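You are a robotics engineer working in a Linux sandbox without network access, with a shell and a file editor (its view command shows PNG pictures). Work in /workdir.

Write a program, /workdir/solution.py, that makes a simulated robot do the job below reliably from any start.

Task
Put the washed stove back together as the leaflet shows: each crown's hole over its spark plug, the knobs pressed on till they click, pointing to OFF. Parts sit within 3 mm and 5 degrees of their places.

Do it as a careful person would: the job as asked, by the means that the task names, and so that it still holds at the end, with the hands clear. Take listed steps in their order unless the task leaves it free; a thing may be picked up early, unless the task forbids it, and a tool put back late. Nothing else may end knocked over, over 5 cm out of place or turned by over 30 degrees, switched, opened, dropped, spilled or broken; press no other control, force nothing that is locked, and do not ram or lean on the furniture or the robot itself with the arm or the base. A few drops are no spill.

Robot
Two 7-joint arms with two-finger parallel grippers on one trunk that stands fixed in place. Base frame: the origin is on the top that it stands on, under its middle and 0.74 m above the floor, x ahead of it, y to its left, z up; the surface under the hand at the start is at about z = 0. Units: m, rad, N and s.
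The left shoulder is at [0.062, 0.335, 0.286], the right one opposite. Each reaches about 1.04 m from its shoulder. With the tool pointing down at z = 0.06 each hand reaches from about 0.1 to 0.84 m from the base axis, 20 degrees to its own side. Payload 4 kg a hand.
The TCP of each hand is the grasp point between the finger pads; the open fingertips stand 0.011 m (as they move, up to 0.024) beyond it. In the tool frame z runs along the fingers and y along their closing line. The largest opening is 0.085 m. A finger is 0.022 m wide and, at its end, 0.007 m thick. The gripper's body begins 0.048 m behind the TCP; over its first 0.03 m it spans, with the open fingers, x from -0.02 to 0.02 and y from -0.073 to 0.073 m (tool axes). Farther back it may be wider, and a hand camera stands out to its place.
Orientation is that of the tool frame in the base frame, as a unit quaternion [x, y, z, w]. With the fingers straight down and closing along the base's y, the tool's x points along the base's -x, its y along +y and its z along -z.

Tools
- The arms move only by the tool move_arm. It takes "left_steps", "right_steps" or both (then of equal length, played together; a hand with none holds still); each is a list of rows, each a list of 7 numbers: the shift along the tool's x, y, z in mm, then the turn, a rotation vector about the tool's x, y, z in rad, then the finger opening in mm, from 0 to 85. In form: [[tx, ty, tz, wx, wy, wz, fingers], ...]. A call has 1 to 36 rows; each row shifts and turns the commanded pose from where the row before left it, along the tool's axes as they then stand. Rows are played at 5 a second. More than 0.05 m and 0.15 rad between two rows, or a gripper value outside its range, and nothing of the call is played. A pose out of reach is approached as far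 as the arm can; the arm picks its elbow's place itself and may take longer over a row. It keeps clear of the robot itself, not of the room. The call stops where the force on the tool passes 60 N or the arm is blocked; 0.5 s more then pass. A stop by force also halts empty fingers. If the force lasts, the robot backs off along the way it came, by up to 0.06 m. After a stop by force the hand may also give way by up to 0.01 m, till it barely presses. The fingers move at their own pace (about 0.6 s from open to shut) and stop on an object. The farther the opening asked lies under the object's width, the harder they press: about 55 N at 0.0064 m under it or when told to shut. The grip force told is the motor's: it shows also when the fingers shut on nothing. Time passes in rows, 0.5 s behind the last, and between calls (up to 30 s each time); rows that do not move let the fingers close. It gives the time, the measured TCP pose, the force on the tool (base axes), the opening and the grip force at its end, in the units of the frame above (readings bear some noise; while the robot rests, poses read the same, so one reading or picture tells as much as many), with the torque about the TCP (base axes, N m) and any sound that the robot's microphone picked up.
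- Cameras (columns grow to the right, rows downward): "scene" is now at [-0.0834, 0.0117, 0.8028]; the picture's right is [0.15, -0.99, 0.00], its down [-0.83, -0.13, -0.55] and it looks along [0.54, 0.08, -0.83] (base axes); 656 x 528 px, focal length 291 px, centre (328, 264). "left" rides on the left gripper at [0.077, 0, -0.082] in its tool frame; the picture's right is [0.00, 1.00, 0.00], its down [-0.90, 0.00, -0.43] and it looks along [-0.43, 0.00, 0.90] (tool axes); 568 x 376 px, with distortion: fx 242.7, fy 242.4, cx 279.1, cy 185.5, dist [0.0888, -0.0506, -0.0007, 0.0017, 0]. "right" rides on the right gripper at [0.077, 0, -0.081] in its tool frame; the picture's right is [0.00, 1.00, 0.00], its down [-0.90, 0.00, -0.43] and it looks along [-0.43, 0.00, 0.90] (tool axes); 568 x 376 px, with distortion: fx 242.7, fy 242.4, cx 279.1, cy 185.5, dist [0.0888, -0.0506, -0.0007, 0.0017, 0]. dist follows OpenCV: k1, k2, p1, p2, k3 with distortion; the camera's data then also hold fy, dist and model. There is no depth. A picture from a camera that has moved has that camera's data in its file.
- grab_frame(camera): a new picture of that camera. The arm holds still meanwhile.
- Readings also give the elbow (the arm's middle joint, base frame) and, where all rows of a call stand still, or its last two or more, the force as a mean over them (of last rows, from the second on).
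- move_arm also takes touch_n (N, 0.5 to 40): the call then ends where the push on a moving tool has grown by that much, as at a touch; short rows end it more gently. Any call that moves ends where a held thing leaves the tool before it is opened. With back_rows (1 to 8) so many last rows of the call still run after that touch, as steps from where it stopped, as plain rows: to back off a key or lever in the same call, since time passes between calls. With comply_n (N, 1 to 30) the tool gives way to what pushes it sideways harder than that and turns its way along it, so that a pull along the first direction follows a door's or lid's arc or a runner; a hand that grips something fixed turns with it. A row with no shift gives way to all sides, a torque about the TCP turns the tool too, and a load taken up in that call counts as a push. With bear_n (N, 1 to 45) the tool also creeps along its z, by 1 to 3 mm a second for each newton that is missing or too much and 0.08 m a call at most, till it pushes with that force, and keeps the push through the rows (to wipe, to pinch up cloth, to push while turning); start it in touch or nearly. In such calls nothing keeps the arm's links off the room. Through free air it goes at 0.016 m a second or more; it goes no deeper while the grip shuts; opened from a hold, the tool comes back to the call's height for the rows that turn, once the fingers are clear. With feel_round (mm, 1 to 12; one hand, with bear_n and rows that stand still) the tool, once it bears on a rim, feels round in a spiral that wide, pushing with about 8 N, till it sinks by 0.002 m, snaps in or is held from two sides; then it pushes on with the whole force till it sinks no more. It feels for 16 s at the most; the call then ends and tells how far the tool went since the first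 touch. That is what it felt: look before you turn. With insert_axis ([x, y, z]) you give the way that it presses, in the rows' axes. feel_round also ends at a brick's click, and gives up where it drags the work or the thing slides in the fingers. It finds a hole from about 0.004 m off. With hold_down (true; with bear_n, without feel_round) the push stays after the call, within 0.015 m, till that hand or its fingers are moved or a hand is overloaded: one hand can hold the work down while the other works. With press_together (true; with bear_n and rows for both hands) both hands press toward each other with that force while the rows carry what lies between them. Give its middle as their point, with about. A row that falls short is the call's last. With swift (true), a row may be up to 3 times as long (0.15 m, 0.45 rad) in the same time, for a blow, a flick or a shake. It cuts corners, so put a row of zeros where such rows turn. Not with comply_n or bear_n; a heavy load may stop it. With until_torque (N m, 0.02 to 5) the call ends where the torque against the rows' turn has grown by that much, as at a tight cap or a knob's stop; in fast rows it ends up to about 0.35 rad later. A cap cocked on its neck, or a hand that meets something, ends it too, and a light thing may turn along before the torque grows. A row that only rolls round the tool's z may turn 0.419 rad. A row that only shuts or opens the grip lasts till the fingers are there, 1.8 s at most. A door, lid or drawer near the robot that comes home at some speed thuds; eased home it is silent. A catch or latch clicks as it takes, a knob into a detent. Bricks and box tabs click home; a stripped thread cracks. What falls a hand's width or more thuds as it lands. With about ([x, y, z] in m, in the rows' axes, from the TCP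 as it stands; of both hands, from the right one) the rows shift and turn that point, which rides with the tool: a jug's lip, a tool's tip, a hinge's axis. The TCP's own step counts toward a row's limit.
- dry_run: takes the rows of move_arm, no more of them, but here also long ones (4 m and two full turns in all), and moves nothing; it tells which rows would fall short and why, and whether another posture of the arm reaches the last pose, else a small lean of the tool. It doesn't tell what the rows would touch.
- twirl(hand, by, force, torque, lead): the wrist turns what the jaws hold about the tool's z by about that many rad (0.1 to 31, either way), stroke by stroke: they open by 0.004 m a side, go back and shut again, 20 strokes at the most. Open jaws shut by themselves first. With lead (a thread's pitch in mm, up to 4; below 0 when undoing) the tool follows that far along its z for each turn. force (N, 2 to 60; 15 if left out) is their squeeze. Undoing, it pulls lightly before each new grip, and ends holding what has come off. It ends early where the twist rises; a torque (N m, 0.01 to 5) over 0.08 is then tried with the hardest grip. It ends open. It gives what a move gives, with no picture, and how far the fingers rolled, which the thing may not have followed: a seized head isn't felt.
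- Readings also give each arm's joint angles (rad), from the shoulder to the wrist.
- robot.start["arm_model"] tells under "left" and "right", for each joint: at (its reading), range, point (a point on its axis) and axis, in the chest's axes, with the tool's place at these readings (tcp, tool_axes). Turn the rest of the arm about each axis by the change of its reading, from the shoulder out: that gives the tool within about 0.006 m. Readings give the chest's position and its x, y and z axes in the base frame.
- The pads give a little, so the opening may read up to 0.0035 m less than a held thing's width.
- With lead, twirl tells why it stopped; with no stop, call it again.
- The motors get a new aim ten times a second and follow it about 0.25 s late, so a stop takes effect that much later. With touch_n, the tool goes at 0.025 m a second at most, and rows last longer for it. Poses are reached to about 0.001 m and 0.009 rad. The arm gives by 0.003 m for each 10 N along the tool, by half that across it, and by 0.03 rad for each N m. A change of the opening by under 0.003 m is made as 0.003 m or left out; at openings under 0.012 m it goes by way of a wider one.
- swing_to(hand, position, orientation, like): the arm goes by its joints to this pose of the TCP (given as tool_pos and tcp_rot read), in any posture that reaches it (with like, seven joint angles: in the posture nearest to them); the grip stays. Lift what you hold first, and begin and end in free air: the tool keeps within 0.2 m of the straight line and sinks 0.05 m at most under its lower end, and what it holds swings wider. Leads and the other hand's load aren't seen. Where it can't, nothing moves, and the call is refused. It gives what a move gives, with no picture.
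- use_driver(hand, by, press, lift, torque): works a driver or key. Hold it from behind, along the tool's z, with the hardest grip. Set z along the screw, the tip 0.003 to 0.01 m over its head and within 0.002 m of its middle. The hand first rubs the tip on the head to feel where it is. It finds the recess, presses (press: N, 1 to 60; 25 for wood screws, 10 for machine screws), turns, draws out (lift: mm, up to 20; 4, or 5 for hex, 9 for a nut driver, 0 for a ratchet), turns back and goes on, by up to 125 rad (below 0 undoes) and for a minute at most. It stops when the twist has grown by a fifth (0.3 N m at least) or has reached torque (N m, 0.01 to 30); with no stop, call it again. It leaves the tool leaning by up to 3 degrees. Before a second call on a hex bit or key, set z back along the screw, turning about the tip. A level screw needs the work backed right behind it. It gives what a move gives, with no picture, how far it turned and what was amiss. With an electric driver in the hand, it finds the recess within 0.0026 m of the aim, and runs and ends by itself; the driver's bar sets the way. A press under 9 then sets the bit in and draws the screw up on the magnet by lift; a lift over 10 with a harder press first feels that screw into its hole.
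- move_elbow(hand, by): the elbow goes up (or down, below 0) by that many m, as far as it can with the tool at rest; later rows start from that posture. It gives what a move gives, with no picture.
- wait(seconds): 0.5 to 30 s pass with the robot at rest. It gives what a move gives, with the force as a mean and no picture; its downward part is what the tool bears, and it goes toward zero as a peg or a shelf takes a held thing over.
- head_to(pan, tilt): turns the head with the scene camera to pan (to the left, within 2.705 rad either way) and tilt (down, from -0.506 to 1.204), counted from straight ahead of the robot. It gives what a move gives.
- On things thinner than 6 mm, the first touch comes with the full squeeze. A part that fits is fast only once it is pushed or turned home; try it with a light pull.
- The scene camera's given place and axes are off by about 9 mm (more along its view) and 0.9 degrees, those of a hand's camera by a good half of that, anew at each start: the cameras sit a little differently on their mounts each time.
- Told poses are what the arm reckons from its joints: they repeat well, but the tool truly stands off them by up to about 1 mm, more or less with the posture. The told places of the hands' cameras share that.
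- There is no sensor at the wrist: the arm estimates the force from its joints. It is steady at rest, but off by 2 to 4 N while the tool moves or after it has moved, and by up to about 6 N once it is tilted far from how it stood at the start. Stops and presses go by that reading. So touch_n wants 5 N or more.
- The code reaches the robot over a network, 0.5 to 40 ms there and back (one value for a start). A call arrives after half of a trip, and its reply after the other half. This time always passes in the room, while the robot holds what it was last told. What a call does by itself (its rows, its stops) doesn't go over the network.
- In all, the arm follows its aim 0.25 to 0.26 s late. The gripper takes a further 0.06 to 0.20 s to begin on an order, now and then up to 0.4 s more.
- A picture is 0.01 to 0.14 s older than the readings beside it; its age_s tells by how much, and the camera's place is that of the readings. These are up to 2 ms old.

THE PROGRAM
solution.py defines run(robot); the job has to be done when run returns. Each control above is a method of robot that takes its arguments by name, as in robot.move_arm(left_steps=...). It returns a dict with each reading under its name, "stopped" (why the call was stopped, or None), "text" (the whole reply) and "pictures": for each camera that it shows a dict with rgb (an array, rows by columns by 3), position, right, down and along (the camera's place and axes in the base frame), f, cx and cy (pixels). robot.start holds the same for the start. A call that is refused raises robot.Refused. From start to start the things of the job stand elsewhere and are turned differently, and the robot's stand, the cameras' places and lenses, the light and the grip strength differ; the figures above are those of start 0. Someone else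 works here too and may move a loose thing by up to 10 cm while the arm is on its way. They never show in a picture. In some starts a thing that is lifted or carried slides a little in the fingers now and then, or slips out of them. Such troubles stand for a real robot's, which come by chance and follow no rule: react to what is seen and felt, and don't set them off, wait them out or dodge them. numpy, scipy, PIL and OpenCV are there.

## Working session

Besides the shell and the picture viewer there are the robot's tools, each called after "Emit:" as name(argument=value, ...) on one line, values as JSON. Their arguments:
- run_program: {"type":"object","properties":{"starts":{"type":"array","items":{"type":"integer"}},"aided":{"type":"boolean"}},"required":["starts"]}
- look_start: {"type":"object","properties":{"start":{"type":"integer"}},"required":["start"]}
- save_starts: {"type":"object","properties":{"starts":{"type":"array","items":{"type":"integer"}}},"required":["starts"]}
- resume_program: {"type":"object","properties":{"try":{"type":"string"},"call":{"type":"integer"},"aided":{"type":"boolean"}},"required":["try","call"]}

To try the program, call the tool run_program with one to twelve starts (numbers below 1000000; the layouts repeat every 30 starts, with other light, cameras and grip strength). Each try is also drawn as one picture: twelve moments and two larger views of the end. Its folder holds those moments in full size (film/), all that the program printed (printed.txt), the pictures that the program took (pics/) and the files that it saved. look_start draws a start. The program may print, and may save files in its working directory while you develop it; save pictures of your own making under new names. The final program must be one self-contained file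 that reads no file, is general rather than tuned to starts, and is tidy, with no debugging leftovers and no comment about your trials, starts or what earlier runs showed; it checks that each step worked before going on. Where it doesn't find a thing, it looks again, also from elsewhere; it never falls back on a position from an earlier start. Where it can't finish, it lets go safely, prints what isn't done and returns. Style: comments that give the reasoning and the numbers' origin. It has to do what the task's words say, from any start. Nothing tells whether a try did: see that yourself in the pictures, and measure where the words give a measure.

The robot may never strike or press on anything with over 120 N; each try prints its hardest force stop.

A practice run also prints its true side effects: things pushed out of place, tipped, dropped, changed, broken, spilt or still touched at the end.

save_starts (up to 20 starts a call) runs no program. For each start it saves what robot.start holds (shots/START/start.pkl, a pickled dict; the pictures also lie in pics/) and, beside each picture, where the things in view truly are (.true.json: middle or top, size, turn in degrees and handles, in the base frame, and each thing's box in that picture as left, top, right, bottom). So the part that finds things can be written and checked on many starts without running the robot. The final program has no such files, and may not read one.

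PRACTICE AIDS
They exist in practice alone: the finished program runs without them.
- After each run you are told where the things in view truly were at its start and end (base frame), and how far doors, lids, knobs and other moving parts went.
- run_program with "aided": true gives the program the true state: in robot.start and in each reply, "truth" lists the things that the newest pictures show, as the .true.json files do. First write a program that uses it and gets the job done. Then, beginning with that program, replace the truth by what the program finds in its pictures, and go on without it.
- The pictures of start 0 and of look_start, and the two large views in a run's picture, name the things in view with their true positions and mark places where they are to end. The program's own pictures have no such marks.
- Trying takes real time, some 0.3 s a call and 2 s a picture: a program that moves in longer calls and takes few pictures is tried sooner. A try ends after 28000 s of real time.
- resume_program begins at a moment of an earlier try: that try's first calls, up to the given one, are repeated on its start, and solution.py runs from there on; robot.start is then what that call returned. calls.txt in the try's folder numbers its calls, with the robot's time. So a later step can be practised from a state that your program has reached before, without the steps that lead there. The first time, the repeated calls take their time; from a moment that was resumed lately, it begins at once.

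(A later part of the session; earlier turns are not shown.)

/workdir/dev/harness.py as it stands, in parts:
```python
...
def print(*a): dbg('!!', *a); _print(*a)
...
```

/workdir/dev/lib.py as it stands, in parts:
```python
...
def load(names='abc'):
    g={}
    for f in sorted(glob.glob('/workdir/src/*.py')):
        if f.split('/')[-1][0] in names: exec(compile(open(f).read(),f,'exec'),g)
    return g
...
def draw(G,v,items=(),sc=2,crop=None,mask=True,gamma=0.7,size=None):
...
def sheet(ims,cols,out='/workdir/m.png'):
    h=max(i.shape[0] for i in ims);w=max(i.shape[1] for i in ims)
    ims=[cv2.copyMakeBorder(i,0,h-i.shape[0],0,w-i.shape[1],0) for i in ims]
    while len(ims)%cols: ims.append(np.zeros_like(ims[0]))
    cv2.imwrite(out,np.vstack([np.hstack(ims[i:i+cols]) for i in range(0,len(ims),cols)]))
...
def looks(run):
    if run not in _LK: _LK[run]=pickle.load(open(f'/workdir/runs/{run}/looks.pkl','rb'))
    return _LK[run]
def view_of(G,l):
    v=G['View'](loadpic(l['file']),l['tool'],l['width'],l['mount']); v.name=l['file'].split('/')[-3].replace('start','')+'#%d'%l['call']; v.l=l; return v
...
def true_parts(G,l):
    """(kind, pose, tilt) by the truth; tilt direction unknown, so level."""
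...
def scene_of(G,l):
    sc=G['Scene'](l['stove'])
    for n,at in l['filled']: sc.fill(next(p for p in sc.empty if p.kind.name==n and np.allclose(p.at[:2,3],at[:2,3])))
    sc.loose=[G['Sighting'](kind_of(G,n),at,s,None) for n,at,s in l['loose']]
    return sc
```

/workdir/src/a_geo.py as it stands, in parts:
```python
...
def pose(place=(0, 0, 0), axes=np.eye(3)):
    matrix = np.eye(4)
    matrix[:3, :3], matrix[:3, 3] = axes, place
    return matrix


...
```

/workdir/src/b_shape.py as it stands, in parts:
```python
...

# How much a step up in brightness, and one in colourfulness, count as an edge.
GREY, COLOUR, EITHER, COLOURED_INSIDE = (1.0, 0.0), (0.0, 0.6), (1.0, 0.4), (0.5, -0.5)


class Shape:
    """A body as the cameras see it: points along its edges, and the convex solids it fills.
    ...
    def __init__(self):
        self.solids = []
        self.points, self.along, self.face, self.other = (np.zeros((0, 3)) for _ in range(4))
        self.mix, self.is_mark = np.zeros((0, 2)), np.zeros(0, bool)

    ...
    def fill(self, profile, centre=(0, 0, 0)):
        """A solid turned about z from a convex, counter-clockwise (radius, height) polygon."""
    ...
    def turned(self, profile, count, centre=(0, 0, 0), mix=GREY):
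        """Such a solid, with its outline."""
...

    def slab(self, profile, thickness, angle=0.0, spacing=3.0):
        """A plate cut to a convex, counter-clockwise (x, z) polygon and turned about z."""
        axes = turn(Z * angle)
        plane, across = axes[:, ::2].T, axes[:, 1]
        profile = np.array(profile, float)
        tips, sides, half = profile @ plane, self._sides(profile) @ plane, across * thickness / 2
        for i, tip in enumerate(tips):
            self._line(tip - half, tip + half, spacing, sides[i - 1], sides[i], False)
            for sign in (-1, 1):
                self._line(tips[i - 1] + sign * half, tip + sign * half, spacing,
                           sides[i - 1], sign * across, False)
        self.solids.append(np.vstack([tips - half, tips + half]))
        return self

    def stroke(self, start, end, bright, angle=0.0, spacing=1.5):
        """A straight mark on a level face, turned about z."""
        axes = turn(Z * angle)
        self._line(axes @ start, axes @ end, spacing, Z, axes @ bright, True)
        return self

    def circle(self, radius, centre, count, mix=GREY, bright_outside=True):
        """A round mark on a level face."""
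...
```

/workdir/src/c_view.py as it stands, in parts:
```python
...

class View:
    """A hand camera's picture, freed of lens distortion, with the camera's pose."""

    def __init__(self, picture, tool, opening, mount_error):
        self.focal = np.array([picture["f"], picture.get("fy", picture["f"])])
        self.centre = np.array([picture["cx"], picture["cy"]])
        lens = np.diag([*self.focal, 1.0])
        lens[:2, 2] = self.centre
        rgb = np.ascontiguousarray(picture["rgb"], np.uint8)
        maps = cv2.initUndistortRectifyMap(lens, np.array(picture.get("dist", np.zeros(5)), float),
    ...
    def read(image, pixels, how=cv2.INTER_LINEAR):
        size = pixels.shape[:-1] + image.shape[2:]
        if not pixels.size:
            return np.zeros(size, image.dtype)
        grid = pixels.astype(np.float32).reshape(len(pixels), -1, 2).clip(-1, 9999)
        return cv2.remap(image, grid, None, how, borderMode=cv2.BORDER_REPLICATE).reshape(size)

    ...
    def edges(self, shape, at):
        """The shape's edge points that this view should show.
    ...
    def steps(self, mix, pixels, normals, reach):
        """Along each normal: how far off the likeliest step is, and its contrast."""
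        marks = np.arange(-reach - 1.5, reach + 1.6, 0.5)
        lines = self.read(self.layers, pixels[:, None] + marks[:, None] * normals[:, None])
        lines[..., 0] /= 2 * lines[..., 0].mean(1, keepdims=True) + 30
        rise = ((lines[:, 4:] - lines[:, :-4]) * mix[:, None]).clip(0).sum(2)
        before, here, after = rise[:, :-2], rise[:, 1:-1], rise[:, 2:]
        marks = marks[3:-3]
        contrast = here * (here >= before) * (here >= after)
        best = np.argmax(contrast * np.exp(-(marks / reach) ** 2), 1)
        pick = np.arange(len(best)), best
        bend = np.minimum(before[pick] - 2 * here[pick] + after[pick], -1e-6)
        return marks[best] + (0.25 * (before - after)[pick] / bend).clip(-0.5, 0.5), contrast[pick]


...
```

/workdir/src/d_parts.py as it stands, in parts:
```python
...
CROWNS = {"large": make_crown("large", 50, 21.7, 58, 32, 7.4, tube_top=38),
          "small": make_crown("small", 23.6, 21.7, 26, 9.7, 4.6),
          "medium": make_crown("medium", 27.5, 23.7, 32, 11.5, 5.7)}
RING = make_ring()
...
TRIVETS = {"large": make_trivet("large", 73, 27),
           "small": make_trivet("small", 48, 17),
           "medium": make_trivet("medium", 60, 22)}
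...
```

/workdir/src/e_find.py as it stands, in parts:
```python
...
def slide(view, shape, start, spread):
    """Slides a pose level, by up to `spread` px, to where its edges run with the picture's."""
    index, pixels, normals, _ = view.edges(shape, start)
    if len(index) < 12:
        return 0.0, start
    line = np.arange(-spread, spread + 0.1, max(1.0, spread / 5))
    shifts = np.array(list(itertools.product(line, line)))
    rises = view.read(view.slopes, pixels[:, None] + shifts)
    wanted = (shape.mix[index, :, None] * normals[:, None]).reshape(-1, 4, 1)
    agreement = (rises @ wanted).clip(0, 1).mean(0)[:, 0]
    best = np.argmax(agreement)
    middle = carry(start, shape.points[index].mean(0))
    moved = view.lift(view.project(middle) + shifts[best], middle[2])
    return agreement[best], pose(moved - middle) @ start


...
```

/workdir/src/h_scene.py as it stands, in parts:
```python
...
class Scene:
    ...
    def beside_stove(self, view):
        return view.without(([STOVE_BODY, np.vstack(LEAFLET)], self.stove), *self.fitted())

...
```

```bash
cd /workdir
python3 - <<'E'
def sub(f, a, b):
    s=open(f).read(); assert s.count(a)==1,(f,a,s.count(a)); open(f,'w').write(s.replace(a,b))
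sub('src/b_shape.py','''# How much a step up in brightness, and one in colourfulness, count as an edge.
GREY, COLOUR, EITHER, COLOURED_INSIDE = (1.0, 0.0), (0.0, 0.6), (1.0, 0.4), (0.5, -0.5)
''','''# How much these count as an edge, going to its bright side: a step up in brightness, one up in
# colourfulness, and the two steps down. Glossy black can glare brighter than what lies round it.
GREY, COLOUR, EITHER = (1, 0, 0, 0), (0, 0.6, 0, 0), (1, 0.4, 0, 0)
GLOSSY, STRIPE, COLOURED_INSIDE = (1, 0.7, 0, 0), (1, 0, 0.7, 0), (0.5, 0, 0, 0.5)
''')
sub('src/b_shape.py','np.zeros((0, 2)), np.zeros(0, bool)','np.zeros((0, 4)), np.zeros(0, bool)')
sub('src/b_shape.py','def slab(self, profile, thickness, angle=0.0, spacing=3.0):','def slab(self, profile, thickness, angle=0.0, spacing=3.0, mix=GREY):')
sub('src/b_shape.py','sides[i - 1], sides[i], False)','sides[i - 1], sides[i], False, mix)')
sub('src/b_shape.py','sides[i - 1], sign * across, False)','sides[i - 1], sign * across, False, mix)')
sub('src/b_shape.py','def stroke(self, start, end, bright, angle=0.0, spacing=1.5):','def stroke(self, start, end, bright, angle=0.0, spacing=1.5, mix=GREY):')
sub('src/b_shape.py','Z, axes @ bright, True)','Z, axes @ bright, True, mix)')
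sub('src/c_view.py','''        rise = ((lines[:, 4:] - lines[:, :-4]) * mix[:, None]).clip(0).sum(2)
''','''        rise = weighed(lines[:, 4:] - lines[:, :-4], mix)
''')
sub('src/c_view.py','''class View:
''','''def weighed(rises, mix):
    """Rises in brightness and colourfulness, at many places for each edge point, as edges."""
    return np.maximum(rises * mix[:, None, :2], rises * -mix[:, None, 2:]).sum(2)


class View:
''')
sub('src/e_find.py','''    wanted = (shape.mix[index, :, None] * normals[:, None]).reshape(-1, 4, 1)
    agreement = (rises @ wanted).clip(0, 1).mean(0)[:, 0]
''','''    rises = (rises.reshape(len(index), -1, 2) @ normals[..., None]).reshape(len(index), -1, 2)
    agreement = weighed(rises, shape.mix[index]).clip(0, 1).mean(0)
''')
E
cat > dev/ev1.py <<'E'
# confirm-scores from the true poses, and errors, for loose parts in all survey / close views
from lib import *
import collections
np.set_printoptions(precision=2,suppress=True,linewidth=200)
def dataset(G,pat='010',fn=('look_at','pick_up')):
    D=[]
    for run in sorted(glob.glob(f'/workdir/runs/{pat}_*')):
        run=run.split('/')[-1]
        for l in looks(run):
            if l['stack'][0] in fn and 'inspect' not in l['stack'] and l['stack'][1]!='run': D.append(l)
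    return D
def items(G,l):
    v=view_of(G,l); sc=scene_of(G,l); P=true_parts(G,l); out=[]
    for k,at,t in P:
        if t>1 or at[2,3]>45: continue
        r=sc.beside_stove(v)
        if G['in_sight'](r,G['Sighting'](k,at,1,None)): out.append((k,at,r))
    return out
if __name__=='__main__':
    G=load('abcdefghi'); V=eval(open('variants.py').read().split('#--')[1],{**G,**(lambda g:(exec(open('variants.py').read().split('#--')[0],g),g)[1])(dict(G))})
    S=collections.defaultdict(list)
    for l in dataset(G):
        for k,at,r in items(G,l):
            d=np.linalg.norm(r.pose[:3,3]-at[:3,3])
            for name,(kn,sh) in V.items():
                if kn!=k.name: continue
                f=G['Fit'](sh,[r],at,G['firmness'](3,(2,2,8)))
                S[name,'near' if d<230 else 'far'].append([f.score,*G['offset'](f.pose,at)[:3],G['tilt'](f.pose)*57.3])
    for k in sorted(S,key=lambda k:(k[1],V[k[0]][0],k[0])):
        a=np.array(S[k]); print(f'{k[0]:16}{k[1]:5}',len(a),'score',np.percentile(a[:,0],[0,2,5,20,50]),'dz',np.percentile(a[:,3],[2,16,50,84,98]).round(1),'xy',np.percentile(np.hypot(a[:,1],a[:,2]),[50,98]).round(1),'tilt',np.percentile(a[:,4],[50,98]).round(1))
E
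cat > dev/variants.py <<'E'
def cap(r,mode,mix,z=4.9,dr=0.5):
    if mode=='old': return Shape().turned([(0,1.2),(r,1.2),(r-.5,4.9),(0,6.5)],48,mix=mix)
    s=Shape().circle(r-dr,Z*z,48,mix)
    return s.fill([(0,1.2),(r,1.2),(r-.5,4.9),(0,6.5)])
def knob(mix,st,top=False):
    shape = Shape().turned([(0, 0), (18.1, 0), (18.1, 8.2), (0, 8.2)], 36,mix=mix)
    shape.slab([(-17.4, 8.2), (17.4, 8.2), (16.9, 25.5), (15.6, 26.8), (-15.6, 26.8), (-16.9, 25.5)],11.0,mix=mix)
    for side in (-1, 1):
        shape.stroke((3, side * 1.2, 26.8), (15.5, side * 1.2, 26.8), -side * Y,mix=st)
        shape.stroke((9.25 + side * 6.25, -1.2, 26.8), (9.25 + side * 6.25, 1.2, 26.8), -side * X,mix=st)
    return shape
#--
{**{f'{n[:3]} {m} {mn}':(n+' cap',cap(r,m,mx)) for n,r in (('centre',16.6),('small',27),('medium',30)) for m,mn,mx in (('old','G',GREY),('top','E',EITHER),('top','GL',GLOSSY))},
 'knob old':('knob',knob(GREY,GREY)),'knob E':('knob',knob(EITHER,STRIPE)),'knob GL':('knob',knob(GLOSSY,STRIPE)),'knob GL2':('knob',knob((1,1,0,0),STRIPE)),'knob GL3':('knob',knob((1,.7,.4,0),STRIPE)),
 **{k.name:(k.name,k.rough or k.shape) for k in (*CROWNS.values(),RING,*TRIVETS.values())}}
E
cd dev; time python3 ev1.py
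```

```text
cen old G       far   27 score [0.73 0.78 0.83 0.93 0.96] dz [-1.1 -0.2  0.3  0.7  1.1] xy [1.  1.8] tilt [0.9 1.5]
cen top E       far   27 score [0.59 0.59 0.62 0.7  0.79] dz [-0.9  0.9  1.6  2.1  3. ] xy [1.8 3.4] tilt [2.  3.4]
cen top GL      far   27 score [0.62 0.63 0.66 0.73 0.84] dz [-1.   0.4  1.5  2.   2.6] xy [1.9 3.5] tilt [2.3 3.5]
knob E          far   177 score [0.36 0.78 0.84 0.89 0.93] dz [-1.8 -1.5 -0.9 -0.2  1.3] xy [0.9 2.1] tilt [0.4 1. ]
knob GL         far   177 score [0.34 0.74 0.82 0.89 0.93] dz [-2.1 -1.6 -1.1 -0.4  1.1] xy [1. 2.] tilt [0.4 1.2]
knob GL2        far   177 score [0.36 0.69 0.78 0.88 0.92] dz [-2.4 -1.8 -1.2 -0.5  0.8] xy [1.1 2. ] tilt [0.4 1.1]
knob GL3        far   177 score [0.34 0.74 0.82 0.88 0.93] dz [-2.2 -1.6 -1.1 -0.4  1. ] xy [1. 2.] tilt [0.4 1.2]
knob old        far   177 score [0.34 0.75 0.78 0.88 0.92] dz [-1.5 -1.2 -0.7  0.   1.6] xy [0.9 2.1] tilt [0.4 0.9]
large crown     far   25 score [0.63 0.63 0.64 0.7  0.76] dz [-0.1  0.9  1.6  2.6  3.4] xy [2.7 3.9] tilt [3.3 3.8]
large trivet    far   4 score [0.9  0.9  0.9  0.91 0.91] dz [-1.8 -1.7 -1.5 -1.5 -1.5] xy [1.4 2. ] tilt [0.2 0.4]
med old G       far   47 score [0.83 0.84 0.86 0.89 0.93] dz [-0.8  0.1  0.5  1.8  2.3] xy [1.3 3. ] tilt [1.  2.6]
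med top E       far   47 score [0.66 0.68 0.73 0.86 0.92] dz [-0.9  0.3  1.2  3.   3.5] xy [3.4 5.2] tilt [3. 5.]
med top GL      far   47 score [0.69 0.71 0.81 0.9  0.93] dz [-1.   0.1  1.2  2.7  3.2] xy [3.2 5. ] tilt [2.9 4.9]
medium crown    far   24 score [0.64 0.66 0.68 0.74 0.78] dz [-1.5 -0.5 -0.1  1.   2.9] xy [1.3 2.6] tilt [0.5 1.9]
medium trivet   far   10 score [0.84 0.85 0.85 0.86 0.89] dz [-2.2 -2.2 -1.9 -1.5 -1.3] xy [1.9 2.6] tilt [0.2 0.5]
ring            far   41 score [0.55 0.55 0.55 0.61 0.71] dz [-0.4  0.5  1.   1.6  2.3] xy [1.3 4.1] tilt [0.5 3.6]
sma old G       far   33 score [0.61 0.63 0.75 0.95 0.98] dz [-1.1 -0.9 -0.3  0.4  0.9] xy [1.4 2.2] tilt [0.7 2. ]
sma top E       far   33 score [0.49 0.52 0.73 0.93 0.97] dz [-1.2  0.1  0.6  1.5  2.4] xy [2.2 3.9] tilt [2.5 4.7]
sma top GL      far   33 score [0.62 0.62 0.78 0.94 0.97] dz [-0.6 -0.1  0.4  1.2  2.1] xy [2.  3.7] tilt [2.4 4.5]
small crown     far   17 score [0.57 0.59 0.63 0.7  0.73] dz [-0.1  0.9  2.   2.8  3.2] xy [1.  2.1] tilt [0.6 1.2]
small trivet    far   29 score [0.8  0.81 0.81 0.83 0.89] dz [-2.8 -2.3 -1.9 -1.2 -0.6] xy [1.8 2.7] tilt [0.2 0.8]
cen old G       near  26 score [0.84 0.85 0.87 0.93 0.95] dz [-0.9 -0.6 -0.3  0.   0.3] xy [1.4 2.1] tilt [0.5 0.9]
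cen top E       near  26 score [0.81 0.81 0.82 0.89 0.94] dz [1.7 1.9 2.3 2.8 3.3] xy [1.9 3.1] tilt [2.3 3.6]
cen top GL      near  26 score [0.82 0.83 0.83 0.9  0.94] dz [1.3 1.7 2.  2.5 2.8] xy [1.7 2.9] tilt [2.2 3.6]
knob E          near  85 score [0.67 0.72 0.74 0.84 0.89] dz [-2.  -1.6 -1.  -0.   1.9] xy [1.  2.1] tilt [0.6 1.1]
knob GL         near  85 score [0.68 0.79 0.8  0.84 0.89] dz [-2.3 -1.7 -1.2 -0.3  1.6] xy [1.  2.2] tilt [0.6 1.1]
knob GL2        near  85 score [0.67 0.77 0.79 0.84 0.88] dz [-2.5 -1.9 -1.3 -0.5  1.2] xy [1.  2.3] tilt [0.6 1.3]
knob GL3        near  85 score [0.68 0.79 0.8  0.84 0.89] dz [-2.4 -1.7 -1.2 -0.3  0.5] xy [1.  2.2] tilt [0.6 1.2]
knob old        near  85 score [0.54 0.57 0.57 0.82 0.89] dz [-1.8 -1.4 -0.9  0.3  1.8] xy [1. 2.] tilt [0.5 0.9]
large crown     near  27 score [0.51 0.52 0.53 0.72 0.76] dz [0.6 0.9 1.5 2.5 3.3] xy [1.6 3. ] tilt [2.5 2.8]
large trivet    near  8 score [0.9  0.9  0.9  0.9  0.91] dz [-1.2 -1.  -0.9 -0.8 -0.4] xy [1.4 1.9] tilt [0.1 0.2]
med old G       near  44 score [0.88 0.89 0.91 0.93 0.95] dz [-0.1  0.1  0.7  1.2  2.1] xy [0.9 2.2] tilt [0.6 1.1]
med top E       near  44 score [0.88 0.91 0.93 0.95 0.97] dz [0.5 1.  1.5 2.3 3.2] xy [2.  4.1] tilt [1.9 3.7]
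med top GL      near  44 score [0.77 0.85 0.92 0.94 0.97] dz [0.3 0.9 1.3 2.  2.9] xy [1.8 3.9] tilt [1.9 3.6]
medium crown    near  24 score [0.61 0.62 0.62 0.64 0.69] dz [-3.4 -3.1 -2.3 -1.2  1. ] xy [1.  2.6] tilt [0.6 1.7]
medium trivet   near  9 score [0.81 0.81 0.81 0.82 0.86] dz [-1.9 -1.6 -1.4 -1.1 -1. ] xy [1.1 2. ] tilt [0.3 0.4]
ring            near  39 score [0.6  0.6  0.61 0.72 0.81] dz [0.3 0.8 1.  1.2 1.8] xy [1.1 1.9] tilt [0.2 0.9]
sma old G       near  48 score [0.86 0.9  0.92 0.96 0.97] dz [-1.4 -1.2 -0.8 -0.4 -0. ] xy [1.2 3.1] tilt [0.8 1.3]
sma top E       near  48 score [0.56 0.75 0.92 0.96 0.97] dz [-0.6 -0.1  0.4  0.8  1.2] xy [1.4 2.8] tilt [2.1 3.1]
sma top GL      near  48 score [0.81 0.92 0.94 0.96 0.97] dz [-0.9 -0.3  0.1  0.6  1. ] xy [1.3 2.7] tilt [2.1 3.1]
small crown     near  41 score [0.49 0.56 0.59 0.62 0.67] dz [-2.4 -1.5 -0.5  0.5  0.7] xy [1.2 2.2] tilt [0.5 1. ]
small trivet    near  27 score [0.81 0.83 0.84 0.86 0.88] dz [-2.3 -2.1 -1.8 -1.5 -1.1] xy [1.5 2.4] tilt [0.2 0.6]
real	0m14.844s
user	0m15.253s
sys	0m0.551s
```

```bash
cd /workdir/dev; cat > v4.py <<'E'
from ev1 import *
G=load('abcdefghi'); R=collections.defaultdict(list)
for l in dataset(G):
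    for k,at,r in items(G,l):
        if k.name in('large crown','small crown','ring','small cap','knob'):
            f=G['Fit'](k.rough or k.shape,[r],at,G['firmness'](3,(.2,.2,8))); R[k.name].append((f.score,r,f.pose,k))
ims=[]
for n in R:
    a=sorted(R[n],key=lambda e:e[0])
    for s,r,at,k in a[:4]+[a[len(a)//4],a[len(a)//2]]:
        r=copy.copy(r) if 0 else r; r.name=r.name.split()[0]+f' {s:.2f}'; ims.append(draw(G,r,[(k.rough or k.shape,at)],crop=(at[:3,3]+(0,0,k.height/2),k.radius*1.35),size=260,gamma=.7))
sheet(ims,6)
E
python3 v4.py
```

```text
(no output)
```

View /workdir/m.png

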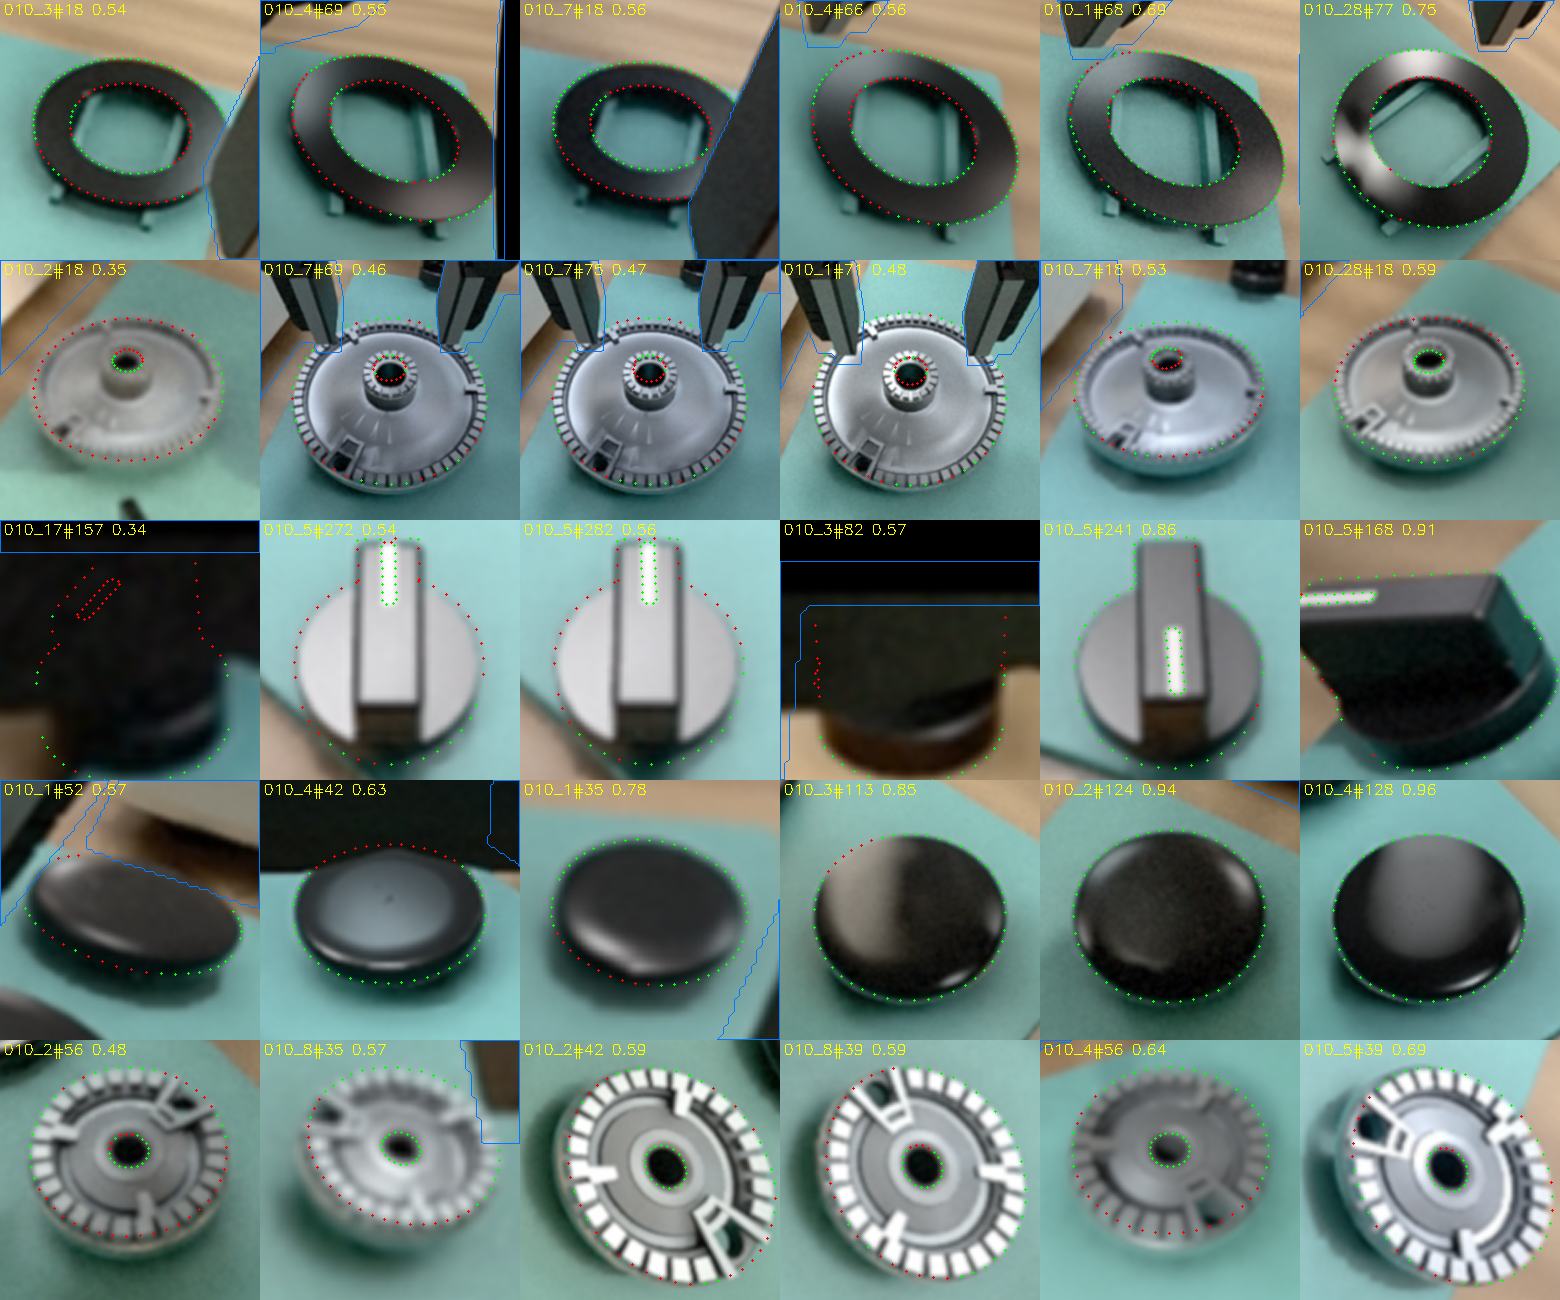

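```bash
cd /workdir; ls; ls src dev runs; wc -l src/*; cat dev/build.sh; nproc; free -g
```

```text
__pycache__
dev
m.png
m2.png
m3.png
pics
runs
shots
solution.py
src
start0
tab.py
tab.txt
tab2.py
dev:
ba.py
ba2.py
base.py
build.sh
corr0.pkl
crop.py
e1.py
e2.py
e3.py
ev1.py
geo1.py
geo2.py
geo3.py
geo4.py
geo5.py
harness.py
lg.py
lib.py
mont.py
off.py
p1.py
pfit.py
plugs.py
replay.py
st.py
stove0.pkl
t1.py
t10.py
t11.py
t12.py
t13.py
t2.py
t3.py
t4.py
t5.py
t6.py
t7.py
t8.py
t9.py
v1.py
v2.py
v3.py
v4.py
variants.py
x1.py
x2.py

runs:
002_start1
004_start0
005_start0
006_start0
007_start17
007_start22
007_start6
008_start0
008_start17
008_start19
009_start19
010_start1
010_start10
010_start17
010_start2
010_start24
010_start28
010_start3
010_start4
010_start5
010_start6
010_start7
010_start8
011_start0
012_start8

src:
a_geo.py
b_shape.py
c_view.py
d_parts.py
e_find.py
f_arm.py
g_plan.py
h_scene.py
i_job.py
  103 src/a_geo.py
   93 src/b_shape.py
  201 src/c_view.py
  135 src/d_parts.py
  198 src/e_find.py
  191 src/f_arm.py
  113 src/g_plan.py
   97 src/h_scene.py
  310 src/i_job.py
 1441 total
#!/bin/sh
cd /workdir; cat src/*.py > solution.py
[ "$1" = clean ] || cat dev/harness.py >> solution.py
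python3 -m py_compile solution.py && wc -l solution.py
2
               total        used        free      shared  buff/cache   available
Mem:               3           0           3           0           0           3
Swap:              0           0           0
```

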